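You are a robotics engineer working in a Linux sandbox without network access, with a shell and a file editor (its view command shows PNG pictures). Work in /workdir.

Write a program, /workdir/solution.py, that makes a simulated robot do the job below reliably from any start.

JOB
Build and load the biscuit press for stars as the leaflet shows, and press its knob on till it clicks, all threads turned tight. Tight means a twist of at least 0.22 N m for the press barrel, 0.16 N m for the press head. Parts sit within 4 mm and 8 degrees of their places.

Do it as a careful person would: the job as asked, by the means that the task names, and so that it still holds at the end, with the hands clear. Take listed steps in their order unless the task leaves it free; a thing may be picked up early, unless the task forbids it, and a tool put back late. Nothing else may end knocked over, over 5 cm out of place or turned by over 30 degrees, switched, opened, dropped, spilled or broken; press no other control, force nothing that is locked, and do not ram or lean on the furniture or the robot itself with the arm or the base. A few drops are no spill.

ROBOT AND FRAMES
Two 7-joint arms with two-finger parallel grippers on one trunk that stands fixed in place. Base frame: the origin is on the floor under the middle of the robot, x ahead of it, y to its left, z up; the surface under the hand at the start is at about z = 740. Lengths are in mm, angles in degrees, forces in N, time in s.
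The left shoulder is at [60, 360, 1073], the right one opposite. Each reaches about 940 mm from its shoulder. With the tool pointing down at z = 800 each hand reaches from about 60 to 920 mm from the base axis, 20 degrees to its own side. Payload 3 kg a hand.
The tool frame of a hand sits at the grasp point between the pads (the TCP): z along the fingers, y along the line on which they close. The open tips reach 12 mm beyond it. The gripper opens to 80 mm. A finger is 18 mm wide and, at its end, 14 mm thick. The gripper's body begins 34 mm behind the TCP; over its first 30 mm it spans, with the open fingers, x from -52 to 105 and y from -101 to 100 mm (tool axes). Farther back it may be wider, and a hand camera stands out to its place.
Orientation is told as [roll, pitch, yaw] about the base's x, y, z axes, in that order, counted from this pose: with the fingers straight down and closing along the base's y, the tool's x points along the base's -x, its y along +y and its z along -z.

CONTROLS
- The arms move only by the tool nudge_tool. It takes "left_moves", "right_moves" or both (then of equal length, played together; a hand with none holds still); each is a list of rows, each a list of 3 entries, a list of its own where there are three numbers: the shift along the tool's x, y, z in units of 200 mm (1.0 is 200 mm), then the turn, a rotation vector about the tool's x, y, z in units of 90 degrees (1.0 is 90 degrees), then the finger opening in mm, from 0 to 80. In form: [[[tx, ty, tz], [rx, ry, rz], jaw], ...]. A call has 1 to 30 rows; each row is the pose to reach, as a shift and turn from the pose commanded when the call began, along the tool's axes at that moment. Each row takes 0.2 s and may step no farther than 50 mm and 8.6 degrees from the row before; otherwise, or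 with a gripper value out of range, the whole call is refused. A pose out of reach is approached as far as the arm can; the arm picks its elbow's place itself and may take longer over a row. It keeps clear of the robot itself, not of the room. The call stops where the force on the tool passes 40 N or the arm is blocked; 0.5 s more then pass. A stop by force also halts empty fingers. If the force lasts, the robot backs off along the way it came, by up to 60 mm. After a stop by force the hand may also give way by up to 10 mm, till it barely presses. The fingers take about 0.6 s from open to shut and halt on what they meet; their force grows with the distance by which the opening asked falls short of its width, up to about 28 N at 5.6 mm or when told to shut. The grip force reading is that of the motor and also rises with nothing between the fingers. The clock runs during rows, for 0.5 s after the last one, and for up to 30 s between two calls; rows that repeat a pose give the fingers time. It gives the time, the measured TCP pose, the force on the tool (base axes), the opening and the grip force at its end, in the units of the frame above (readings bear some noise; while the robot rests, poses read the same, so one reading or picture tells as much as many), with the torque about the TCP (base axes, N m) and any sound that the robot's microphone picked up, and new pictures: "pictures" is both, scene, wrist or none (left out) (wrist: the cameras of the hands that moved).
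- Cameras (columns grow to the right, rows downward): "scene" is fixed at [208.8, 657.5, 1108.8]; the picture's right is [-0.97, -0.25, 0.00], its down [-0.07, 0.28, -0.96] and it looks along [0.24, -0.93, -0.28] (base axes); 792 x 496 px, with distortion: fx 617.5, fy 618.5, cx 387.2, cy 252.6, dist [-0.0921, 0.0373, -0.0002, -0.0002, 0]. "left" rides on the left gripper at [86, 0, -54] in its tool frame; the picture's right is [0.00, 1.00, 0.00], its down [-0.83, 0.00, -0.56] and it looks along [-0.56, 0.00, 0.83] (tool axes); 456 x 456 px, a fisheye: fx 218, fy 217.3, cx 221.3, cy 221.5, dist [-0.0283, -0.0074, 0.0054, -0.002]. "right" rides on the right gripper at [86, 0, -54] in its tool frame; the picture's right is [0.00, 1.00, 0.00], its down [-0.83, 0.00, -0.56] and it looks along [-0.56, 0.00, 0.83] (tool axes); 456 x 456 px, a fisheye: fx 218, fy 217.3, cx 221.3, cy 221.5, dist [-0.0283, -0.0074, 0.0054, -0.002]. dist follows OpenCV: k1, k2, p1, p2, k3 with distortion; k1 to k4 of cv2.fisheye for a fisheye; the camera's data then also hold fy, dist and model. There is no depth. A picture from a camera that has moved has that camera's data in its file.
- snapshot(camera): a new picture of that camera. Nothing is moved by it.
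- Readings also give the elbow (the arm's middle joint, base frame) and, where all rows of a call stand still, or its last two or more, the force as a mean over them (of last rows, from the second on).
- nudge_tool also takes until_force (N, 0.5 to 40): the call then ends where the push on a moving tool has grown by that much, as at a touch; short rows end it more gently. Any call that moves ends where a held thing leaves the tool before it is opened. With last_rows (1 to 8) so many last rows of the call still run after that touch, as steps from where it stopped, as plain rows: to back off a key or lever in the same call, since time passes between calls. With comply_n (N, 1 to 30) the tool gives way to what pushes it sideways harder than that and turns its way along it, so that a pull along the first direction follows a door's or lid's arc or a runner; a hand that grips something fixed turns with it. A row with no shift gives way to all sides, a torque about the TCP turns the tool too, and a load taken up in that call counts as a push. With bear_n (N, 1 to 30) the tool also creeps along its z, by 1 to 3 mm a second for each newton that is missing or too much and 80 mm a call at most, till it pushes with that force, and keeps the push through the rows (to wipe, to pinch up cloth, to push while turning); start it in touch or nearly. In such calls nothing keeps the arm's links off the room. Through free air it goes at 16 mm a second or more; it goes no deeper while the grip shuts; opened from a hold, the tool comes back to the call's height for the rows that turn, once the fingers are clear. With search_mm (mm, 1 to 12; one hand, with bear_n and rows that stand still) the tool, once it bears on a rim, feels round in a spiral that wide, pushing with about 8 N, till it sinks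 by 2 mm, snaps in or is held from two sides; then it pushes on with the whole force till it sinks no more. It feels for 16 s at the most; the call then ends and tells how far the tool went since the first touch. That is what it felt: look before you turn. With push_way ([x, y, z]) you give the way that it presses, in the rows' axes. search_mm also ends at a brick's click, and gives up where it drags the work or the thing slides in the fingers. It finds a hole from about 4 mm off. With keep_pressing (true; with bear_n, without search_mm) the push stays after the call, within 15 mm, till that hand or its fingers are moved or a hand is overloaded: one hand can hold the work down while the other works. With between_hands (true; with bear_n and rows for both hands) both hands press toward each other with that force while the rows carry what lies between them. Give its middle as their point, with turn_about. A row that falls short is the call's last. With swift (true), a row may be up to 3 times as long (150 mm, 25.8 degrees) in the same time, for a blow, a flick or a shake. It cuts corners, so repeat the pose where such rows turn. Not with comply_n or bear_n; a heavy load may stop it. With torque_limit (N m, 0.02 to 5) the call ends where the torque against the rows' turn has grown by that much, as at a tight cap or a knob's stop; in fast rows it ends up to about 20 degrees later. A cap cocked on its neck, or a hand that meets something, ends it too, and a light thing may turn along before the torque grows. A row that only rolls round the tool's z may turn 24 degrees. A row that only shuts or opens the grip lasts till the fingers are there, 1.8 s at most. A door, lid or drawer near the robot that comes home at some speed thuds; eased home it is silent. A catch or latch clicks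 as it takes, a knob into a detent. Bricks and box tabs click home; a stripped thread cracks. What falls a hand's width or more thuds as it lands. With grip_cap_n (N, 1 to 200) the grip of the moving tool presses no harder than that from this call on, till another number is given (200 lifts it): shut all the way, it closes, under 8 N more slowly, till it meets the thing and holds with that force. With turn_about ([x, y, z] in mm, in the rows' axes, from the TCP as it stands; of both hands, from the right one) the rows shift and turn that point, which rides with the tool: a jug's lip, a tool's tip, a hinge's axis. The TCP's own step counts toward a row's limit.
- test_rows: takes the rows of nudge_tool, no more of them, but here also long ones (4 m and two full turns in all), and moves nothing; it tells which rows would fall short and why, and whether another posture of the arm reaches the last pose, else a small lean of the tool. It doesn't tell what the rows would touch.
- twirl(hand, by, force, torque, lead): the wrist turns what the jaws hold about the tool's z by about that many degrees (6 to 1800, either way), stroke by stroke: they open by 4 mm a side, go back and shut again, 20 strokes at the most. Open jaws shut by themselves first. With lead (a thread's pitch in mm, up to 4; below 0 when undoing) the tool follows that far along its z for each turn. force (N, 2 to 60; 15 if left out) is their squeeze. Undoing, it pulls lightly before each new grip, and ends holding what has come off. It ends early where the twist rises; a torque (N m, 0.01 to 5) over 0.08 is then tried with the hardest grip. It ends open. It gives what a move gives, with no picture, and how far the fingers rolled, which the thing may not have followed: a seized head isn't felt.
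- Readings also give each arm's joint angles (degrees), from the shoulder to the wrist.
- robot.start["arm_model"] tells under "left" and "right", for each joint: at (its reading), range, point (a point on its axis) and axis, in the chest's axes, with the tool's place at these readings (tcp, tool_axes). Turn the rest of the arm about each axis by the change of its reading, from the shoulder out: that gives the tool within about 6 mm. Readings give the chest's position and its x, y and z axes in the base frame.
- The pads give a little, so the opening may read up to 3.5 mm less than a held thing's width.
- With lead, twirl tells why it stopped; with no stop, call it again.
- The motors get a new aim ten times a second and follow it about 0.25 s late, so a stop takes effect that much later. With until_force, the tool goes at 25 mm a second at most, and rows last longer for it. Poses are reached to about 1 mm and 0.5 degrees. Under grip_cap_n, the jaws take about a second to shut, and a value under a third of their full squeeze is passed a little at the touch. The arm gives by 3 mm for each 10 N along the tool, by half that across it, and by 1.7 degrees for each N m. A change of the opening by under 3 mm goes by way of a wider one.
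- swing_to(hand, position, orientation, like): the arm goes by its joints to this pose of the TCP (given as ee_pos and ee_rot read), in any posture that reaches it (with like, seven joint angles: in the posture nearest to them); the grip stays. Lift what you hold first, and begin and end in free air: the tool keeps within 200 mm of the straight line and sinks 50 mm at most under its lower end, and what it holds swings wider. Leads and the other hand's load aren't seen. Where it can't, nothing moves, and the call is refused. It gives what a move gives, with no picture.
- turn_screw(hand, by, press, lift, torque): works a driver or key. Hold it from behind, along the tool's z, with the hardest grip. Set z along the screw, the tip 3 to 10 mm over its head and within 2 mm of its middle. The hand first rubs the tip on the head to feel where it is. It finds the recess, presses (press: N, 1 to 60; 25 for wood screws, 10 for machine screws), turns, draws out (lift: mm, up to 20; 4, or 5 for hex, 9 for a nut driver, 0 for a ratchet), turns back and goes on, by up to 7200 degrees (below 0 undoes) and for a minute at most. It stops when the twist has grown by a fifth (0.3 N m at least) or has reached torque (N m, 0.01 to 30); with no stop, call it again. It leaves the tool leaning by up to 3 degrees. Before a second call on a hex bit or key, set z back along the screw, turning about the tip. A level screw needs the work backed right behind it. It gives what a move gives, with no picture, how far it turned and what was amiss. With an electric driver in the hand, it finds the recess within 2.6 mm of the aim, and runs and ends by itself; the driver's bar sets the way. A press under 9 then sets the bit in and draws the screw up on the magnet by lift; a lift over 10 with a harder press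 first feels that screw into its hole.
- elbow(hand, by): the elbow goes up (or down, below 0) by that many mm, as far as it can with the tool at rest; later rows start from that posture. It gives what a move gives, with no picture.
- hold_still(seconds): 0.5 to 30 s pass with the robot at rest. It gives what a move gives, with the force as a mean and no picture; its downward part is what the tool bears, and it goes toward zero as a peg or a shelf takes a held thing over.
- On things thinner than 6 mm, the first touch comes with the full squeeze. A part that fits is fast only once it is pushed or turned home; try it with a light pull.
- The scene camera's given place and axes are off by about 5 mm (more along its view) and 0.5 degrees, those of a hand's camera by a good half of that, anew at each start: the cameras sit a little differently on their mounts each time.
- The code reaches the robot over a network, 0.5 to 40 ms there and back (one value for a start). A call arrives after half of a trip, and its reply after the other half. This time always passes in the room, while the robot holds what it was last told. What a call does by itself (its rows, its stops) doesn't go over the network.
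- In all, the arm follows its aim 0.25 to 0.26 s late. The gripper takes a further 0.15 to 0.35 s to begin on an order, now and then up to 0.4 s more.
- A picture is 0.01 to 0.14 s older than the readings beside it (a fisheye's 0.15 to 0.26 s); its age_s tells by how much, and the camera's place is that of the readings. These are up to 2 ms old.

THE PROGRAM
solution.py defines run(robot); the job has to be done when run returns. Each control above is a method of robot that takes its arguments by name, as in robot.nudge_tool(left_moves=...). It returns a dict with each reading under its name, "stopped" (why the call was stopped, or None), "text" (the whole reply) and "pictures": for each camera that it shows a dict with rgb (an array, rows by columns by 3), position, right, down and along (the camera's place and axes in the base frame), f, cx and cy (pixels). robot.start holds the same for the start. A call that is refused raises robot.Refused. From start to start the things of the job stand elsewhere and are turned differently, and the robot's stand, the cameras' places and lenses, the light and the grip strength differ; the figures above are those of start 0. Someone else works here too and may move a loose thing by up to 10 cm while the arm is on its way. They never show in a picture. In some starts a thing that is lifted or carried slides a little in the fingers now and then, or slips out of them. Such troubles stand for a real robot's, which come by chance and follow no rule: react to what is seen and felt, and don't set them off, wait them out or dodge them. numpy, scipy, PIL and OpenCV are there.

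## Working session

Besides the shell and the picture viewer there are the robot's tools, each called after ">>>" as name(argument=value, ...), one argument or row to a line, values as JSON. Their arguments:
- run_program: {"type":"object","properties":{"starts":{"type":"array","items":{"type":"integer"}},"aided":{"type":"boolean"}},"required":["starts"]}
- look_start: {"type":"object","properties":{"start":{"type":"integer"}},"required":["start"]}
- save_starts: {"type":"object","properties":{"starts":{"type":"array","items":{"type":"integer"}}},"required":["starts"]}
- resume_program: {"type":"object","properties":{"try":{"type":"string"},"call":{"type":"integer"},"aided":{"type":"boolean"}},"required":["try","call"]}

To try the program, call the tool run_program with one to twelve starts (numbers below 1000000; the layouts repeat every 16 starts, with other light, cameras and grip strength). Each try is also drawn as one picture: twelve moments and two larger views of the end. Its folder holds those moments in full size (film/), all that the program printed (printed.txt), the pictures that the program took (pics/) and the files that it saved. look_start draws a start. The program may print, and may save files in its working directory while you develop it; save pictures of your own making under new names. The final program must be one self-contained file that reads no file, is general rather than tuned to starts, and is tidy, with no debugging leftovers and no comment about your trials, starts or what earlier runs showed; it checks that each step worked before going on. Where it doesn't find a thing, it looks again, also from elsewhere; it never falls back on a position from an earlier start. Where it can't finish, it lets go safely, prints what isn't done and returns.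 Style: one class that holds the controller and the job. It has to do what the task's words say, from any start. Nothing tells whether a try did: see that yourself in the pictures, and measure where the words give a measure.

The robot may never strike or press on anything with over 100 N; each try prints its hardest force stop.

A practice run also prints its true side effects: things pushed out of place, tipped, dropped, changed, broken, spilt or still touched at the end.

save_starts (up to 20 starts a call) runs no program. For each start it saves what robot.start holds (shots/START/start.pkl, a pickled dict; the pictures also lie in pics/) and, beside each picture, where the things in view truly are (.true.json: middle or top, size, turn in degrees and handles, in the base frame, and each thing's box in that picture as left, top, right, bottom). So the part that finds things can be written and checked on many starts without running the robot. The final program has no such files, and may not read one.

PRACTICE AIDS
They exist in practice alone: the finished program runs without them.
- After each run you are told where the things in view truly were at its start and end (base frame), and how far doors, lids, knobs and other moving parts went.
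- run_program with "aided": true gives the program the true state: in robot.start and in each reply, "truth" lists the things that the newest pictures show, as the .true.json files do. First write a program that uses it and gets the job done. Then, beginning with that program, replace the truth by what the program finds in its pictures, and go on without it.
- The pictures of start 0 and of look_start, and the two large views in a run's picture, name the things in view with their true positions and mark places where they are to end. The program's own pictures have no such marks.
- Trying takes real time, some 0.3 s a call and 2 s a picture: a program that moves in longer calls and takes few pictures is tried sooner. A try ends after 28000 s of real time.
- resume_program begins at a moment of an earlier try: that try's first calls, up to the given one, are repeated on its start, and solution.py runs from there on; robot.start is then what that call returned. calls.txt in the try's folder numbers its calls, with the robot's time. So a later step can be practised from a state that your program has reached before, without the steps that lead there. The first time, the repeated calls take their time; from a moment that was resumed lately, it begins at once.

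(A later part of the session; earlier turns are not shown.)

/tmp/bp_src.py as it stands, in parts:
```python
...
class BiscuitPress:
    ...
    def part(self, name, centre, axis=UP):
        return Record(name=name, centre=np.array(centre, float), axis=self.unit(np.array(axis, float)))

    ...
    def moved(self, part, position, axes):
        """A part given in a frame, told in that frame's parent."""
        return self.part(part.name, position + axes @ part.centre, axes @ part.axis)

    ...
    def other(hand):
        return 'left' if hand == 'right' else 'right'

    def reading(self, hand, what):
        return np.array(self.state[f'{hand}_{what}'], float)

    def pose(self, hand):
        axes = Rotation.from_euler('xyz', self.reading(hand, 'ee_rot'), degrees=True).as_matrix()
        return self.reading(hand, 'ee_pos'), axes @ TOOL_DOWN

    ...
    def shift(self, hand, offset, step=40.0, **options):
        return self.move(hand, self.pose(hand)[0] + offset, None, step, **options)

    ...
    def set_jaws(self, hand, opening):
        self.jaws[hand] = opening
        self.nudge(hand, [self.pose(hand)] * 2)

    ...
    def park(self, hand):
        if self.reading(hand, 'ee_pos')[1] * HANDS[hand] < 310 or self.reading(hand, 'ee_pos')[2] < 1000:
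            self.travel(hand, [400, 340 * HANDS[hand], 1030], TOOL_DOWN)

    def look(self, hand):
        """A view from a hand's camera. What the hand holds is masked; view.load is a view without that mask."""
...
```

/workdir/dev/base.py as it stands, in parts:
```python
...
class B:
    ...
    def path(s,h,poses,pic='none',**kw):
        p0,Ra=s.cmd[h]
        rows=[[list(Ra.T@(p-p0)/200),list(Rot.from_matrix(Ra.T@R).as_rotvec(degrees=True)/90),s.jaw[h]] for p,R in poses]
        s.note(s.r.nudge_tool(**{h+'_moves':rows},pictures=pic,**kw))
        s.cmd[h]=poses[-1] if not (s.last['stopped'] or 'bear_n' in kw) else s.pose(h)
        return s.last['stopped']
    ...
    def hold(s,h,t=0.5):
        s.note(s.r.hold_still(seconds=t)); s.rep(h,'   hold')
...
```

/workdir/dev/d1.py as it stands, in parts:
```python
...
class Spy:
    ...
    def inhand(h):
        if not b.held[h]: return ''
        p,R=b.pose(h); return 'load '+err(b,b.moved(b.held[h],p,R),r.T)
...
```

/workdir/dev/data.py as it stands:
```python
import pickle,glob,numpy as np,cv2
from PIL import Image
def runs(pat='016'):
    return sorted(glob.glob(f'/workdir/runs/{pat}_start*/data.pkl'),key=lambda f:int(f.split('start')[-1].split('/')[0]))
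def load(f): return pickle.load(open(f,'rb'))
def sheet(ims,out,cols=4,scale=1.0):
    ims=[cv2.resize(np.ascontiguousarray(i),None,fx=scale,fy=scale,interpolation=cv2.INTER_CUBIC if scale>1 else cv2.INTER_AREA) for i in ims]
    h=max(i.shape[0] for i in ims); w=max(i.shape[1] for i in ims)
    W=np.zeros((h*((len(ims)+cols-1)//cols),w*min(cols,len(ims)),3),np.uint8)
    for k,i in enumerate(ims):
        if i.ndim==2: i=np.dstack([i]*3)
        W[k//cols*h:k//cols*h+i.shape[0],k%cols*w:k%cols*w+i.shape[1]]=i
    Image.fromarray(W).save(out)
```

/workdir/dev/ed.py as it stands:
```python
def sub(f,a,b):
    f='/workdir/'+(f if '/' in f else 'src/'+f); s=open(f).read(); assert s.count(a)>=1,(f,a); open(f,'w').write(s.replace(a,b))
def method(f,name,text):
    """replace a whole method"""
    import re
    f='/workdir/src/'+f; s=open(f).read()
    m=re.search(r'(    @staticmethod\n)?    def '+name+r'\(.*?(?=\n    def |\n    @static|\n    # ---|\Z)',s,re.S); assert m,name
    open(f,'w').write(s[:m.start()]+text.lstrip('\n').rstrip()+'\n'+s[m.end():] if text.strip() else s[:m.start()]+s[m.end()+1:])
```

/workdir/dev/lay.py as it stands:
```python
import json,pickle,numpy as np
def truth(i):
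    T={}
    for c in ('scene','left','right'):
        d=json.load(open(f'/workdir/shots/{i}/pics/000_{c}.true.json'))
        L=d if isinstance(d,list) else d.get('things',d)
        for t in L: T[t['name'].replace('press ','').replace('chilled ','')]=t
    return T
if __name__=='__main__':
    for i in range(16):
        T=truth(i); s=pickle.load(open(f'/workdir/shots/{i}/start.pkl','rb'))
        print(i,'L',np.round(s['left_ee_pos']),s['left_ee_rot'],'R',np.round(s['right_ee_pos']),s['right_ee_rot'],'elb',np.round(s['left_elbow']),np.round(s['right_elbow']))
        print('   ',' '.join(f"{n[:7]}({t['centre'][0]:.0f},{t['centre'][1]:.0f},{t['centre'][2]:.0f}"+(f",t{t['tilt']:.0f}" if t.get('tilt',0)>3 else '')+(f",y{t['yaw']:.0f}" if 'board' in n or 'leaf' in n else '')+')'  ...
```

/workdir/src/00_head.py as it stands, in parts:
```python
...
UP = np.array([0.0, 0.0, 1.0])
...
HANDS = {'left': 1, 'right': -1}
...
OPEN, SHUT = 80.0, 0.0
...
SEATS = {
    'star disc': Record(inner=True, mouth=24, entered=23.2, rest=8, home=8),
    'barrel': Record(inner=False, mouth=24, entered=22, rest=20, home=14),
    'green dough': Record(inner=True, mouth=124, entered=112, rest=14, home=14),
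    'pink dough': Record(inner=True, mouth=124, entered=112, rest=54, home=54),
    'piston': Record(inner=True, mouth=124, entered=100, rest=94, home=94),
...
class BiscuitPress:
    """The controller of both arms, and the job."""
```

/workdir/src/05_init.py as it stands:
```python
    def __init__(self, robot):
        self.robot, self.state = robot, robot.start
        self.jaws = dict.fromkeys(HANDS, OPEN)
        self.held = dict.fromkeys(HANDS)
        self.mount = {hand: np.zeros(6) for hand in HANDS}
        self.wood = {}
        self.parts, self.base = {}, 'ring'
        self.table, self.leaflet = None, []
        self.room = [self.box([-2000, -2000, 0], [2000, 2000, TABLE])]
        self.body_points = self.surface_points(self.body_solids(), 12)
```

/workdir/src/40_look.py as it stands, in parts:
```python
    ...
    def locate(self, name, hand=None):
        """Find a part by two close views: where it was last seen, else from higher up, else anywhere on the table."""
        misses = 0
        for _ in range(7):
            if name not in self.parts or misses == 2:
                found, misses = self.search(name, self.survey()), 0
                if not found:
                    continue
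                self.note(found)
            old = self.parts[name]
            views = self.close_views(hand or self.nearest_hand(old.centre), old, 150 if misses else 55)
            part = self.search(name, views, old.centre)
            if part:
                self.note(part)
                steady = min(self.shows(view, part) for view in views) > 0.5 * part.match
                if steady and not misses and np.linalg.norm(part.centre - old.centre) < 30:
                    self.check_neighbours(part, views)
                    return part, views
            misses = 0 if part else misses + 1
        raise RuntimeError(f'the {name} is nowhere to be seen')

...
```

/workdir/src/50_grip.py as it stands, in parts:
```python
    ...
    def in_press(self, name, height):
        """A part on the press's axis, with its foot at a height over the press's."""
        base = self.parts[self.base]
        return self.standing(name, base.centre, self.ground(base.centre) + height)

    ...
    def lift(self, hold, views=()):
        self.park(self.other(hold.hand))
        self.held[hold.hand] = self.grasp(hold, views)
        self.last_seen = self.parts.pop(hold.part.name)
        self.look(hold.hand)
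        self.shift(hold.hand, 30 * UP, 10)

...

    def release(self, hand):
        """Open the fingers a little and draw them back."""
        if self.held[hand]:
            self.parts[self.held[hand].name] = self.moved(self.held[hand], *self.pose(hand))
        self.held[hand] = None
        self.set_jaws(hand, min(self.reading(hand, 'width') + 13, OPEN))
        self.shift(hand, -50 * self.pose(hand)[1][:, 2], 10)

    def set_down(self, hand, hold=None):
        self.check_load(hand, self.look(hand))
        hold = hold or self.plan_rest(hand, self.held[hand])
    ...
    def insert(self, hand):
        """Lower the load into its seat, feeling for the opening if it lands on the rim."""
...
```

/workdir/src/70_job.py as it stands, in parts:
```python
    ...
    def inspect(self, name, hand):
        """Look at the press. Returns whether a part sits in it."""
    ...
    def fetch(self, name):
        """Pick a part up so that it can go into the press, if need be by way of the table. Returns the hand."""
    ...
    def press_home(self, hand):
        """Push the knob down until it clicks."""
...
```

```bash
cd /workdir && cat src/70_job.py dev/d1.py dev/aid.py dev/ed.py dev/v.py
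```

```text
    # ------------------------------------------------------------ the job

    def inspect(self, name, hand):
        """Look at the press. Returns whether a part sits in it."""
        top = max((self.parts[other] for other in self.together(self.base)), key=lambda part: part.centre[2])
        views = self.close_views(hand, top)
        if not self.sight_press(views):
            base, views = self.locate(self.base, hand)
            self.note(self.steady(base))
            self.sight_press(views)
        return self.shows_inside(name, views) if SEATS[name].inner else self.shows_on_top(name, views)

    def shows_inside(self, name, views):
        """Whether a part's colour fills the press when seen from above, and shows no higher than its seat from aside."""
        seat, part = SEATS[name], self.in_press(name, SEATS[name].rest)
        above = self.look_at(views[0].hand, self.along(part, seat.mouth - seat.rest), (86, 0, 60))
        face = self.along(part, SHAPES[name].pieces[0][2]) + [16 * self.level(azimuth) for azimuth in range(0, 360, 15)]
        colour = self.evidence(above, name) + above.hues['dark'] * (name == 'piston')
        _, seen = self.slide(part, views, np.outer(np.arange(0, seat.mouth - seat.rest + 8, 2), UP))
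        print('       inside %.2f %.0f' % (self.sample(colour, self.project(above, face)).mean(), seen.centre[2] - part.centre[2]))
        return self.sample(colour, self.project(above, face)).mean() > 0.55 and (
            name == 'piston' or seen.centre[2] < part.centre[2] + 8)

    def shows_on_top(self, name, views):
        seat = SEATS[name]
        fits = [self.fit([self.in_press(name, height)], views, 4, 6, reaches=(4, 3, 2, 2))[0] for height in {seat.rest, seat.home}]
        seen = max(fits, key=lambda part: part.match)
        *aside, over = seen.centre - self.in_press(name, seat.home).centre
        print('       on top', np.round(aside, 1), round(over, 1), round(self.angle(seen.axis, UP)), round(seen.match, 2))
        return seen.match > 0.2 and np.hypot(*aside) < 4 and self.angle(seen.axis, UP) < 8 and -3 < over < seat.rest - seat.home + 3

    def fetch(self, name):
        """Pick a part up so that it can go into the press, if need be by way of the table. Returns the hand."""
        for _ in range(4):
            part, views = self.locate(name)
            part = self.note(self.steady(part))
            hold = self.plan_pick(part, lambda hand, load: self.plan_insert(hand, load).cost, views[0].hand)
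            if hold.cost < np.inf:
                self.lift(hold, views)
                return hold.hand
            self.rearrange(part, views)
        raise LookupError(f'the {name} cannot be taken in a fit grip')

    def rearrange(self, part, views):
        """Stand a part up on a free place, or first a part that is in the way."""
        loose = [other for name, other in self.parts.items() if name in SEATS and name not in self.together(self.base)]
        for mover in [part] + sorted(loose, key=lambda other: np.linalg.norm(other.centre - part.centre))[1:3]:
            if mover is not part:
                mover, views = self.locate(mover.name)
            hold = self.plan_pick(self.steady(mover), lambda hand, load: self.plan_rest(hand, load).cost, views[0].hand)
            if hold.cost < np.inf:
                self.lift(hold, views)
                return self.set_down(hold.hand)
        raise LookupError(f'no hand can get at the {part.name}')

    def add(self, name, again):
        """Put a part into the press."""
        if not again or not self.inspect(name, 'right'):
            hand = self.fetch(name)
            self.insert(hand)
            if name == 'knob':
                self.press_home(hand)
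            self.shift(hand, 0.7 * UP)
            self.release(hand)
            self.parts[name] = self.in_press(name, SEATS[name].rest)
            if not self.inspect(name, hand):
                raise LookupError(f'the {name} is not in its place')
        self.parts.pop(name, None)
        if 'disc' not in name and 'dough' not in name:
            self.parts[name] = self.in_press(name, SEATS[name].rest)

    def press_home(self, hand):
        """Push the knob down until it clicks."""
        for _ in range(16):
            if 'heard' in self.state['text']:
                return
            if self.reading(hand, 'contact_force')[2] > 28:
                break
            self.shift(hand, -1.5 * UP, 0.75)
        raise LookupError('the knob does not click')

    def screw_barrel(self):
        """Run the barrel down on the table, then tighten it in the air, where the left hand can get at the ring."""
        self.park('left')
        self.run_down(self.parts['barrel'])
        body = self.standing('body', self.parts['ring'].centre, self.ground(self.parts['ring'].centre))
        del self.parts['ring'], self.parts['barrel']
        self.parts['body'], self.base = body, 'body'
        station = self.workplace()
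        self.held['right'] = self.turning_grip('body')
        del self.parts['body']
        self.shift('right', 30 * UP, 10)
        solids = self.obstacles('left', HANDS)
        for height in (70, 100, 130, 160):
            raised = self.standing('body', station.centre, TABLE + height)
            brace = self.plan_brace(raised, 12, solids)
            if brace.cost < 25:
                break
        arm = self.arm_solids('left', *self.holding(brace.load, raised, brace.azimuth), OPEN)
        low, high = self.sweep(self.held['right'], raised, solids + arm)
        self.travel('right', *self.holding(self.held['right'], raised, high))
        self.settle('right', *self.holding(self.held['right'], raised, high))
        self.grasp(brace)
        self.tighten(raised, TWISTS['barrel'], low, high, 0, True)
        self.release('left')
        self.park('left')
        self.set_down('right', Record(cost=0, part=station, azimuth=self.azimuth(high)))

    def screw_head(self):
        self.park('right')
        body = self.parts['body']
        self.grasp(self.plan_brace(body, 82, self.obstacles('left')))
        head = self.in_press('head', SEATS['head'].rest)
        low, high = self.take_to_turn(head)
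        self.bear(4)
        self.tighten(head, TWISTS['head'], low, high, 4, False)
        self.parts['head'] = self.in_press('head', SEATS['head'].home)
        self.release('right')
        self.release('left')

    def work(self):
        self.take_stock()
        for name in SEATS:
            self.add(name, False)
            if name == 'barrel':
                self.screw_barrel()
            if name == 'head':
                self.screw_head()
        for hand in HANDS:
            self.park(hand)
import pickle,functools,traceback
class Spy:
    """logs; in aided runs compares with the truth"""
    def __init__(s,robot):
        s.robot=robot; s.n=0; s.T={}; s.start=robot.start; s.Refused=robot.Refused
    def __getattr__(s,name):
        f=getattr(s.robot,name)
        def call(**kw):
            r=f(**kw); s.n+=1; s.T.update(truth(r)); s.last=r
            for l in r['text'].split('\n'):
                if 'heard' in l or 'left the' in l or 'slip' in l: print('   !!',s.n,l[:150])
            return r
        return call
def err(b,p,T):
    n={'body':'ring'}.get(p.name,p.name)
    if n not in T: return '?'
    t=true(b,T[n]); c=b.along(p,12) if p.name=='body' else p.centre
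    return '%s t%.0f/%.0f'%(c-t.centre,b.angle(p.axis,UP),T[n].get('tilt',0))
def instrument(robot):
    r=Spy(robot); b=BiscuitPress(r); b.D=D=[]; depth=[0]; tag=['']
    def wrap(name,after=None,before=None):
        f=getattr(b,name)
        def g(*a,**k):
            if before: print('%4d %5.0f'%(r.n,b.state['time']),name,before(*a,**k))
            old=tag[0]; tag[0]=old+'/'+name
            try: out=f(*a,**k)
            finally: tag[0]=old
            if after: print('%4d %5.0f'%(r.n,b.state['time']),' ',name,after(out,*a,**k))
            return out
        setattr(b,name,g)
    look=b.look
    def spy(h):
        v=look(h); s=b.state
        D.append(dict(tag=tag[0],n=r.n,hand=h,pic=s['pictures'][h],pos=s[h+'_ee_pos'],rot=s[h+'_ee_rot'],width=s[h+'_width'],truth=s.get('truth'),held=b.held[h] and vars(b.held[h]).copy(),mount=dict(b.mount),parts={n:vars(p).copy() for n,p in b.parts.items()})); return v
    b.look=spy
    H=lambda o:'none' if o.cost==np.inf else '%s c%.0f az%.0f slant%.0f w%.0f'%(o.hand,o.cost,o.azimuth,np.degrees(np.arctan2(o.load.axis[0],-o.load.axis[2])),o.width)
    def inhand(h):
        if not b.held[h]: return ''
        p,R=b.pose(h); return 'load '+err(b,b.moved(b.held[h],p,R),r.T)
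    wrap('add',before=lambda n,*a:n.upper())
    wrap('locate',lambda o,*a:'%s %s m%.2f %s'%(o[0].name,o[0].centre,o[0].match,err(b,o[0],r.T)))
    wrap('plan_pick',lambda o,*a:H(o))
    wrap('grasp',lambda o,h,*a:'%s w%.1f'%(H(h) if hasattr(h,'cost') else '',b.reading(h.hand,'width')))
    cl=b.check_load
    def check(h,v):
        old=b.held[h]; s=b.fit([b.moved(old,v.position,v.axes)],[v.load],(8,.3,8),(1,10,1),v.axes,(10,8,6,4,3,2,2))[0]
        print('       load expected',err(b,b.moved(old,v.position,v.axes),r.T),'seen',err(b,s,r.T),'m%.2f'%s.match,'diff',v.axes.T@(s.centre-v.position)-old.centre)
        if b.held[h] is not old: print('       SLID')
    b.check_load=check
    wrap('hover',lambda o,h:'%s press %s'%(H(o),err(b,b.parts[b.base],r.T)))
    wrap('lower',lambda o,h,p,*a:'foot %.1f aim err %s F%s M%s'%(o-740,b.moved(b.held[h],*b.pose(h)).centre[:2]-p.centre[:2],b.reading(h,'contact_force'),np.round(b.reading(h,'moment')*100)))
    wrap('inspect',lambda o,n,*a:'%s %s press %s truth %s'%(n,o,err(b,b.parts[b.base],r.T),n in r.T and (r.T[n]['centre'],r.T[n]['tilt'])))
    wrap('stroke',lambda o,p,s,e,*a,**k:'%.0f->%.0f went %.0f z%.1f F%s Mz %.2f %.2f'%(s,e,o,b.pose('right')[0][2],b.reading('right','contact_force'),b.reading('right','moment')[2],b.reading('left','moment')[2]))
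    wrap('tighten',lambda o,*a:'turned %.0f'%o)
    wrap('workplace',lambda o:o.centre)
    for n in ('take_stock','screw_barrel','screw_head','set_down','rearrange','survey','press_home'): wrap(n,before=lambda *a,**k:'')
    return b
def run(robot):
    b=instrument(robot)
    ins=b.inspect
    b.inspect=lambda *a: ins(*a) or True
    try: b.work()
    except Exception: print(' | '.join(l.strip() for l in traceback.format_exc().split('\n') if l.startswith(('  File','Look','Runt')) and ', in g' not in l or 'Error' in l).replace('File "solution.py", ',''))
    finally: pickle.dump(b.D,open('data.pkl','wb'))
np.set_printoptions(precision=1,suppress=True,linewidth=200)
def short(n): return n.replace('press ','').replace('chilled ','').replace('nose ','')
def true(b,t):
    n=short(t['name']); ti=np.radians(t.get('tilt',0)); ya=np.radians(t['yaw'])
    return b.part(n,t['centre'],[np.sin(ti)*np.sin(ya),-np.sin(ti)*np.cos(ya),np.cos(ti)])
def truth(state): return {short(t['name']):t for t in state.get('truth') or []}
def sub(f,a,b):
    f='/workdir/'+(f if '/' in f else 'src/'+f); s=open(f).read(); assert s.count(a)>=1,(f,a); open(f,'w').write(s.replace(a,b))
def method(f,name,text):
    """replace a whole method"""
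    import re
    f='/workdir/src/'+f; s=open(f).read()
    m=re.search(r'(    @staticmethod\n)?    def '+name+r'\(.*?(?=\n    def |\n    @static|\n    # ---|\Z)',s,re.S); assert m,name
    open(f,'w').write(s[:m.start()]+text.lstrip('\n').rstrip()+'\n'+s[m.end():] if text.strip() else s[:m.start()]+s[m.end()+1:])
"""v.py run start  n1 n2 ... : list views or draw them"""
from off import *
R=G['Record']
def get(run,st): return load(f'/workdir/runs/{run}_start{st}/data.pkl')
def restore(D,d):
    b=new(); b.mount=d['mount']
    for h in ('left','right'): view(b,[e for e in D if e['hand']==h][0])
    b.parts={n:R(**p) for n,p in d['parts'].items()}
    return b
def V(b,d):
    v=view(b,d)
    if d['held']:
        v.held=b.moved(R(**d['held']),v.position,v.axes); v.load=R(**vars(v)); v.free=v.free*b.mask(v,b.solids(v.held))
    return v
if __name__=='__main__':
    D=get(*sys.argv[1:3])
    if len(sys.argv)==3: print(' '.join('%d:%s%s'%(d['n'],d['tag'].split('/')[-1],d['hand'][0].upper()) for d in D))
    else:
        ims=[]
        for a in sys.argv[3:]:
            n,*name=a.split(':'); d=[d for d in D if d['n']==int(n)][0]; b=restore(D,d); v=V(b,d)
            if not name: ims.append(np.clip(v.picture['rgb']*1.3,0,255).astype(np.uint8)); continue
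            size=int(name[1]) if len(name)>1 else 152; name=name[0].replace('_',' ')
            if name=='held': ims.append(draw(b,v.load,[v.held],size=size,scale=456//size))
            else: ims.append(draw(b,v,[b.parts[name[1:]] if name[0]=='@' else true(b,v.truth[name])],size=size,scale=456//size))
        sheet(ims,'/tmp/o.png',3)
```

```bash
cd /workdir && grep -v stroke runs/026_start0/printed.txt | cut -c1-190 | head -120; cat dev/off.py; python3 dev/lay.py 2>/dev/null | head -40
```

```text
   0     0 take_stock 
   0     0 survey 
  50    91 add STAR DISC
  56   107   locate star disc [388.9 112.9 759.7] m0.65 [-0.1 -0.1 -1.3] t1/0
  56   107   plan_pick right c49 az220 slant0 w71
  68   130   grasp right c49 az220 slant0 w71 w47.5
       load expected [-0.7 -0.2 -0.3] t0/0 seen [ 0.9  2.8 -2.1] t3/0 m0.39 diff [-3.5  0.1  1.8]
       sight ring [ 0.3  0.7 -0. ] 0.48
  72   136   hover right c29 az240 slant1 w61 press [-0.2  1.6  0. ] t0/0
  79   142   lower foot 21.8 aim err [0.1 0.4] F[-0.1  0.7  0.4] M[2. 2. 2.]
       sight ring [0.3 1.1 0. ] 0.53
       inside 1.00 6
  88   153   inspect star disc True press [0.1 1.7 0. ] t0/0 truth ([560.0, -13.0, 751.0], 0)
  88   153 add BARREL
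  92   159   locate barrel [ 628.1 -390.4  794.2] m0.59 [ 0.1  1.6 -0.8] t0/0
  92   159   plan_pick right c7 az180 slant0 w72
 102   176   grasp right c7 az180 slant0 w72 w49.3
       load expected [-1.9 -0.1  0.1] t0/0 seen [ 1.1  1.9 -1.5] t1/0 m0.38 diff [-3.7  0.3  1.6]
       sight ring [-0.4 -0.6  0. ] 0.47
 107   184   hover right c0 az210 slant-0 w62 press [-0.4  1.2  0. ] t0/0
 114   191   lower foot 19.8 aim err [-0.4 -0. ] F[-0.1 -0.2  0.7] M[ 0. -1. -2.]
       sight barrel [ 0.3  1.8 -0. ] 0.23
       on top [-1.5 -0.5] 4.8 3 0.38
 121   199   inspect barrel True press [-0.  2.  0.] t0/0 truth ([560.0, -13.0, 815.0], 0)
 121   199 screw_barrel 
 132   214   grasp  w49.0
 187   301   workplace [560. -11. 802.]
 206   328   grasp left c4 az-85 slant75 w80 w57.4
 211   332   tighten turned 6
 215   341 set_down 
       load expected [-1.6  1.5 -1.5] t1/1 seen [-0.4  1.4  0.3] t1/1 m0.47 diff [ 1.6 -0.5 -1.8]
       load expected [-1.3  1.4 -1.3] t0/0 seen [-0.1  1.5  0.2] t1/0 m0.48 diff [ 1.4 -0.5 -1.5]
 226   353 add GREEN DOUGH
 231   360   locate green dough [352.9 -64.5 759.4] m0.82 [-0.1  1.5 -0.6] t1/0
 231   360   plan_pick right c17 az230 slant15 w63
 241   384   grasp right c17 az230 slant15 w63 w39.9
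       load expected [ 0.8  0.7 -0.2] t0/0 seen [ 0.7  1.3 -1. ] t1/0 m0.58 diff [-0.4  0.6  0.7]
       sight body [ 1.1 -1.1  0. ] 0.47
 245   391   hover right c6 az210 slant15 w53 press [-0.9  0.3  0. ] t0/0
 252   400   lower foot 101.8 aim err [1.2 1. ] F[-0.3 -0.7  0.3] M[ 1. -1. -3.]
   !! 254 heard: thud
       sight body [-0.   0.5 -0. ] 0.43
       inside 1.00 0
 261   411   inspect green dough True press [-0.9  0.8  0. ] t0/0 truth ([561.0, -14.0, 774.0], 0)
 261   411 add PINK DOUGH
 265   417   locate pink dough [565.8 -96.3 759.7] m0.66 [-0.2  1.7 -0.3] t0/0
 265   417   plan_pick right c21 az130 slant0 w63
 275   443   grasp right c21 az130 slant0 w63 w40.2
       load expected [-0.8 -0.2  0.4] t0/0 seen [ 1.1  1.6 -0.2] t2/0 m0.51 diff [-2.5  0.6  0.6]
       sight body [-0.  -0.1 -0. ] 0.5
 280   450   hover right c6 az210 slant0 w53 press [-0.9  0.7  0. ] t0/0
 287   460   lower foot 101.1 aim err [0.8 0.3] F[ 0.2 -0.2  0. ] M[ 3. -3.  1.]
       sight body [ 0.2  0.2 -0. ] 0.46
       inside 1.00 0
 296   470   inspect pink dough True press [-0.7  0.9  0. ] t0/0 truth ([561.0, -11.0, 814.0], 0)
 296   470 add PISTON
 301   477   locate piston [ 426.1 -402.   799. ] m0.51 [-0.9  1.   1. ] t1/0
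 301   477   plan_pick right c14 az170 slant15 w34
 308   499   grasp right c14 az170 slant15 w34 w10.8
       load expected [-1.1 -1.2 -1.2] t0/0 seen [-10.7  -6.6  -1. ] t17/0 m0.54 diff [10.7  0.1  2.6]
       sight body [-0.3 -0.6  0. ] 0.48
 313   507   hover right c0 az210 slant15 w24 press [-1.   0.3  0. ] t0/0
 321   518   lower foot 93.0 aim err [-0.3 -0.2] F[-0.8  0.   0.1] M[ 0.  0. -1.]
       sight body [ 0.3  0.6 -0. ] 0.46
       inside 0.91 32
 330   529   inspect piston True press [-0.8  0.9  0. ] t0/0 truth ([562.0, -13.0, 882.0], 0)
 330   529 add HEAD
 335   537   locate head [ 440.8 -194.5  752.8] m0.62 [-0.2  1.5 -0.2] t2/0
 335   537   plan_pick right c68 az270 slant45 w80
 345   566   grasp right c68 az270 slant45 w80 w56.7
       load expected [ 1.  -0.9  0.7] t0/0 seen [ 0.2 -0.3  2.6] t12/0 m0.32 diff [ 2.   0.3 -0.7]
       sight body [ 0.1 -0.3  0. ] 0.51
 351   577   hover right c25 az160 slant45 w70 press [-0.7  0.6  0. ] t0/0
 360   593   lower foot 123.8 aim err [-0.3  1.4] F[ 0.3 -0.1  1.5] M[-3. -1.  1.]
 367   599   lower foot 118.3 aim err [-0.2 -0.5] F[ 0.7 -0.6 -0.3] M[0. 1. 5.]
       sight head [-0.3  0.1 -0. ] 0.45
       on top [ 0.3 -0. ] 5.1 2 0.53
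 375   610   inspect head True press [-0.   0.8  0. ] t0/0 truth ([561.0, -13.0, 871.0], 0)
 375   610 screw_head 
 388   630   grasp left c24 az-85 slant88 w80 w48.7
 398   644   grasp  w56.9
 468   760   tighten turned 716
 472   767 add KNOB
 481   785   locate knob [ 601.1 -172.2  754.6] m0.47 [ 0.1  1.8 -0.4] t4/0
 481   785   plan_pick right c21 az220 slant0 w58
 491   821   grasp right c21 az220 slant0 w58 w35.2
       load expected [0.9 0.2 0.3] t0/0 seen [-2.  -1.4  3.7] t3/0 m0.15 diff [ 3.4  0.1 -3.4]
       sight head [-0.7  0.5 -0. ] 0.5
 495   827   hover right c2 az210 slant0 w48 press [-0.7  1.2  0. ] t0/0
   !! 502 heard: snap
 502   834   lower foot 179.0 aim err [0.  0.6] F[ 0.7 -0.3  0.4] M[-13.  -6.   3.]
 502   834 press_home 
       sight head [-0.   0.2 -0. ] 0.45
       on top [-0.3  0.6] -0.4 1 0.5
 509   842   inspect knob True press [0.2 1.5 0. ] t0/0 truth ([560.0, -12.0, 934.0], 0)
import sys,glob,pickle,time,numpy as np,cv2
sys.path.insert(0,'/workdir/dev')
from data import *
from base import ori
def build(pat='[0-8]*'):
    src=''.join(open(f).read() for f in sorted(glob.glob('/workdir/src/'+pat+'.py')))
    open('/tmp/bp_src.py','w').write(src); G={}; exec(compile(src,'/tmp/bp_src.py','exec'),G); return G
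G=build(); BP=G['BiscuitPress']; UP=G['UP']; SHAPES=G['SHAPES']
def short(n): return n.replace('press ','').replace('chilled ','').replace('nose ','')
def new():
    return BP(G['Record'](start={}))
def view(b,d):
    v=b.read_picture(d['hand'],d['pic'],np.array(d['pos'],float),ori(*d['rot']),d['width']); v.tag=d['tag']; v.truth={short(t['name']):t for t in d['truth'] or []}; return v
def true(b,t):
    n=short(t['name']); ti=np.radians(t.get('tilt',0)); ya=np.radians(t['yaw'])
    return b.part(n,t['centre'],[np.sin(ti)*np.sin(ya),-np.sin(ti)*np.cos(ya),np.cos(ti)])
def draw(b,v,parts,centre=None,size=120,scale=4,gain=1.4,ed=True):
    c=b.project(v,parts[0].centre if centre is None else centre)
    M=np.array([[scale,0,(size/2-c[0])*scale],[0,scale,(size/2-c[1])*scale]])
    im=cv2.warpAffine(np.clip(v.picture['rgb']*gain*(0.6+0.4*v.free[...,None]),0,255).astype(np.uint8),M,(size*scale,size*scale),flags=cv2.INTER_CUBIC)
    for p in parts:
        e=b.edges(p,v,2)
        if not len(e.points): continue
        for u in b.project(v,e.points)@M[:,:2].T+M[:,2]: cv2.circle(im,tuple(np.round(u).astype(int)),1,(0,255,255),-1)
        if ed:
          for u,w in zip(b.project(v,e.points+e.normals*e.shift[:,None])@M[:,:2].T+M[:,2],e.weight): cv2.circle(im,tuple(np.round(u).astype(int)),1,(int(100+155*w),0,int(255*w)),-1)
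    return im
np.set_printoptions(precision=2,suppress=True,linewidth=200)
0 L [ 570.   40. 1045.] [0.0, 0.0, 0.0] R [ 483. -342.  991.] [0.0, 0.0, 0.0] elb [ 182.  291. 1367.] [  58. -357. 1399.]
    bar dis(569,111,761) barrel(628,-392,795) cross d(479,112,761) disc bo(480,154,749,y-91) green d(353,-66,760) head(441,-196,753) knob(601,-174,755) leaflet(775,-92,873,y-91) nose ri(560,-15,752) parts b(480,-335,745,y-90) pink do(566,-98,760) piston(427,-403,798) star di(389,113,761)
1 L [ 614.  259. 1073.] [0.0, 0.0, 0.0] R [ 547. -294.  996.] [0.0, 0.0, 0.0] elb [ 153.  344. 1387.] [ 119. -350. 1394.]
    bar dis(622,285,761) barrel(606,-142,805) cross d(534,265,761) disc bo(525,306,749,y-77) green d(476,133,760) head(488,-317,759,t12) knob(657,-46,755) leaflet(829,64,873,y-81) nose ri(551,17,752) parts b(530,-185,745,y-90) pink do(430,427,760,t90) piston(353,19,788) star di(446,246,761)
2 L [ 510.  140. 1014.] [0.0, 0.0, 0.0] R [ 445. -290. 1062.] [0.0, 0.0, 0.0] elb [ 110.  334. 1395.] [  -7. -360. 1393.]
    bar dis(764,55,761) barrel(884,-426,765,t90) cross d(674,56,761) disc bo(675,98,749,y-90) green d(623,240,760,t90) head(537,-143,753) knob(633,-146,755) nose ri(717,-196,752) parts b(688,-363,745,y-94) pink do(792,-84,760) piston(625,-272,798) star di(584,57,761)
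3 L [ 628.  222. 1048.] [0.0, 0.0, 0.0] R [ 498. -262. 1058.] [0.0, 0.0, 0.0] elb [ 176.  335. 1376.] [  49. -351. 1398.]
    bar dis(570,204,761) barrel(598,-275,805) cross d(480,206,761) disc bo(481,248,749,y-91) green d(536,94,760) head(449,-222,763) knob(587,-76,761,t126) leaflet(767,113,873,y-83) nose ri(578,-29,752) parts b(488,-237,745,y-87) pink do(564,390,760) piston(417,-108,788) star di(390,208,761)
4 L [ 514.  141. 1044.] [0.0, 0.0, 0.0] R [ 491. -237. 1022.] [0.0, 0.0, 0.0] elb [ 106.  336. 1394.] [  61. -350. 1396.]
    bar dis(670,163,761) barrel(436,-87,765,t90) cross d(580,163,761) disc bo(580,205,749,y-90) green d(466,72,760) head(542,-386,763) knob(678,-129,755) leaflet(860,-43,873,y-90) nose ri(700,30,752) parts b(564,-280,745,y-90) pink do(499,284,770) piston(572,-113,788) star di(490,163,761)
5 L [ 645.  162. 1006.] [0.0, 0.0, 0.0] R [ 593. -341. 1078.] [0.0, 0.0, 0.0] elb [ 215.  314. 1355.] [ 125. -359. 1392.]
    bar dis(670,263,761) barrel(581,-123,805) cross d(580,263,761) disc bo(580,305,749,y-90) green d(697,127,760) head(625,-304,761,t17) knob(515,31,755) leaflet(871,82,873,y-91) nose ri(628,6,752) parts b(580,-185,745,y-90) pink do(493,423,760) piston(720,-63,788) star di(490,263,761)
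6 L [ 524.  199. 1072.] [0.0, 0.0, 0.0] R [ 500. -192.  994.] [0.0, 0.0, 0.0] elb [  88.  345. 1398.] [ 100. -339. 1398.]
    bar dis(625,266,761) barrel(459,-9,795) cross d(535,261,761) disc bo(533,303,749,y-87) green d(397,329,770) head(585,-157,763) knob(666,-220,755) leaflet(825,122,873,y-94) nose ri(465,79,752) parts b(530,-185,745,y-90) pink do(642,110,760) piston(627,-285,798) star di(445,256,761)
7 L [ 565.   33. 1021.] [0.0, 0.0, 0.0] R [ 438. -488. 1085.] [0.0, 0.0, 0.0] elb [ 186.  285. 1367.] [  -6. -340. 1391.]
    bar dis(633,60,761) barrel(415,-230,795) cross d(543,60,761) disc bo(543,102,749,y-90) green d(588,-15,760) head(523,-316,763) knob(615,-516,756,t70) leaflet(830,-183,873,y-99) nose ri(590,-121,752) parts b(526,-378,745,y-96) pink do(396,-89,760) piston(467,-479,798) star di(453,60,761)
8 L [ 569.  135. 1078.] [0.0, 0.0, 0.0] R [ 485. -278. 1060.] [0.0, 0.0, 0.0] elb [ 142.  323. 1384.] [  34. -353. 1397.]
    bar dis(720,113,761) barrel(674,-121,795) cross d(630,113,761) disc bo(630,155,749,y-90) green d(717,12,760,t90) head(529,-466,759,t13) knob(748,-190,755) nose ri(623,4,752) parts b(625,-339,745,y-91) pink do(604,208,770) piston(483,-35,788) star di(540,113,761)
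9 L [ 529.  282. 1079.] [0.0, 0.0, 0.0] R [ 603. -158. 1008.] [0.0, 0.0, 0.0] elb [  73.  352. 1402.] [ 185. -317. 1370.]
    bar dis(620,213,761) barrel(544,-56,765,t90) cross d(530,213,761) disc bo(530,255,749,y-90) green d(355,239,760) head(597,-48,753) knob(459,113,755) leaflet(830,-44,873,y-91) nose ri(416,9,752) parts b(524,-236,745,y-88) pink do(670,94,760) piston(578,110,788) star di(440,213,761)
10 L [559. 108. 989.] [0.0, 0.0, 0.0] R [ 462. -358. 1014.] [0.0, 0.0, 0.0] elb [ 173.  309. 1378.] [  23. -358. 1398.]
    bar dis(673,109,761) barrel(620,-108,795) cross d(583,104,761) disc bo(581,146,749,y-87) green d(479,217,770) head(529,-446,763) knob(555,-244,765) leaflet(869,-69,873,y-88) nose ri(704,-101,752) parts b(560,-340,745,y-95) pink do(665,285,760) piston(424,-197,788) star di(493,98,761)
11 L [552. 147. 989.] [0.0, 0.0, 0.0] R [ 519. -229. 1087.] [0.0, 0.0, 0.0] elb [ 157.  320. 1384.] [  70. -346. 1400.]
    bar dis(720,163,761) barrel(779,-353,795) cross d(630,163,761) disc bo(630,205,749,y-90) green d(768,69,760) head(697,-226,763) knob(476,-363,755) leaflet(913,31,873,y-90) nose ri(625,45,752) parts b(630,-285,745,y-90) pink do(470,178,765,t18) piston(510,-152,788) star di(540,163,761)
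12 L [620. 318. 991.] [0.0, 0.0, 0.0] R [ 679. -166. 1069.] [0.0, 0.0, 0.0] elb [ 179.  351. 1377.] [ 229. -313. 1348.]
    bar dis(620,263,761) barrel(491,-98,805) cross d(530,263,761) disc bo(530,305,749,y-90) green d(637,449,760,t90) head(462,23,753) knob(545,169,755) leaflet(819,55,873,y-89) nose ri(620,-3,752) parts b(509,-183,745,y-91) pink do(669,162,760) piston(429,-175,798) star di(440,263,761)
13 L [638. 206. 987.] [0.0, 0.0, 0.0] R [ 555. -275.  982.] [0.0, 0.0, 0.0] elb [ 212.  327. 1358.] [ 136. -345. 1391.]
    bar dis(579,169,761) barrel(391,-225,805) cross d(489,163,761) disc bo(487,205,749,y-86) green d(360,239,770) head(460,-342,763) knob(312,-243,755) leaflet(773,-16,873,y-86) nose ri(552,-5,752) parts b(480,-285,745,y-90) pink do(608,235,770) piston(495,-180,798) star di(400,158,761)
14 L [563. 119. 991.] [0.0, 0.0, 0.0] R [ 546. -378. 1034.] [0.0, 0.0, 0.0] elb [ 169.  309. 1378.] [  97. -362. 1398.]
    bar dis(620,163,761) barrel(641,-49,795) cross d(530,163,761) disc bo(530,205,749,y-90) green d(485,55,760) head(332,-293,753) knob(698,-291,755) leaflet(817,-6,873,y-91) nose ri(349,-73,752) parts b(492,-275,745,y-97) pink do(406,71,760) piston(485,-58,788) star di(440,163,761)
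15 L [ 535.    5. 1025.] [0.0, 0.0, 0.0] R [ 484. -344. 1080.] [0.0, 0.0, 0.0] elb [ 172.  281. 1368.] [  17. -366. 1395.]
    bar dis(620,113,761) barrel(589,-477,795) cross d(530,113,761) disc bo(530,155,749,y-90) green d(674,15,760) head(550,-360,763) knob(642,-100,755) leaflet(819,-45,873,y-90) nose ri(425,-95,752) parts b(527,-336,745,y-93) pink do(361,131,760) piston(354,-226,788) star di(440,113,761)
```

```bash
cd /workdir && cat > /tmp/e.py <<'EOF'
import sys; sys.path.insert(0,'dev')
from ed import *
sub('05_init.py',"self.parts, self.base = {}, 'ring'","self.parts, self.base = {}, 'ring'\n        self.last_seen, self.troubles = {}, 0")
sub('50_grip.py',"self.last_seen = self.parts.pop(hold.part.name)","self.last_seen[hold.part.name] = self.parts.pop(hold.part.name)")
method('50_grip.py','release','''
    def release(self, hand):
        """Open the fingers a little and draw them back."""
        if self.held[hand]:
            self.parts[self.held[hand].name] = self.moved(self.held[hand], *self.pose(hand))
        self.held[hand] = None
        if self.jaws[hand] == SHUT:
            self.set_jaws(hand, min(self.reading(hand, 'width') + 13, OPEN))
        self.shift(hand, -50 * self.pose(hand)[1][:, 2], 10)
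''')
sub('40_look.py',"""        misses = 0
        for _ in range(7):
""","""        misses = 0
        if name not in self.parts and name in self.last_seen:
            self.parts[name], misses = self.last_seen.pop(name), 1
        for _ in range(7):
""")
method('70_job.py','add','''
    def add(self, name):
        """Put a part into the press."""
        if not self.troubles or not self.inspect(name, 'right'):
            hand = self.fetch(name)
            self.insert(hand)
            if name == 'knob':
                self.press_home(hand)
            self.shift(hand, 0.7 * UP)
            self.release(hand)
            self.parts[name] = self.in_press(name, SEATS[name].rest)
            if not self.inspect(name, hand):
                del self.parts[name]
                raise LookupError(f'the {name} is not in its place')
        self.parts.pop(name, None)
        if 'disc' not in name and 'dough' not in name:
            self.parts[name] = self.in_press(name, SEATS[name].rest)
''')
method('70_job.py','work','''
    def empty_hands(self):
        """Let go of what the hands grip, and set down what they carry."""
        for hand in HANDS:
            if not self.held[hand] and self.pose(hand)[0][2] < 1000:
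                self.release(hand)
        for hand in HANDS:
            if self.held[hand]:
                self.park(self.other(hand))
                self.set_down(hand)

    def attempt(self, step, *arguments):
        """Do a step; if it goes wrong, begin it again with empty hands."""
        for self.troubles in range(6):
            try:
                if self.troubles:
                    self.empty_hands()
                return step(*arguments)
            except (LookupError, self.robot.Refused) as trouble:
                print(f'Trying again: {trouble}')
        raise RuntimeError('it went wrong too often')

    def work(self):
        self.attempt(self.take_stock)
        for name in SEATS:
            self.attempt(self.add, name)
            if name == 'barrel':
                self.attempt(self.screw_barrel)
            if name == 'head':
                self.attempt(self.screw_head)
        for hand in HANDS:
            self.park(hand)
''')
open('src/90_run.py','w').write('''

def run(robot):
    BiscuitPress(robot).work()
''')
s=open('dev/d1.py').read()
s=s.replace("""    ins=b.inspect
    b.inspect=lambda *a: ins(*a) or True
""","")
s=s.replace("""            try: out=f(*a,**k)
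""","""            try: out=f(*a,**k)
            except (KeyError,IndexError): traceback.print_exc(file=sys.stdout); raise
""").replace("import pickle,","import sys,pickle,")
s=s.replace("""    cl=b.check_load
""","""    lift=b.lift
    def lift2(h,*a):
        lift(h,*a); b.look(h.hand); print('       lifted',inhand(h.hand),'w%.1f'%b.reading(h.hand,'width'),b.reading(h.hand,'grasp_force'))
    b.lift=lift2
    cl=b.check_load
""")
open('dev/d1.py','w').write(s)
EOF
python3 /tmp/e.py && dev/mk.sh d1.py
```

```text
(no output)
```

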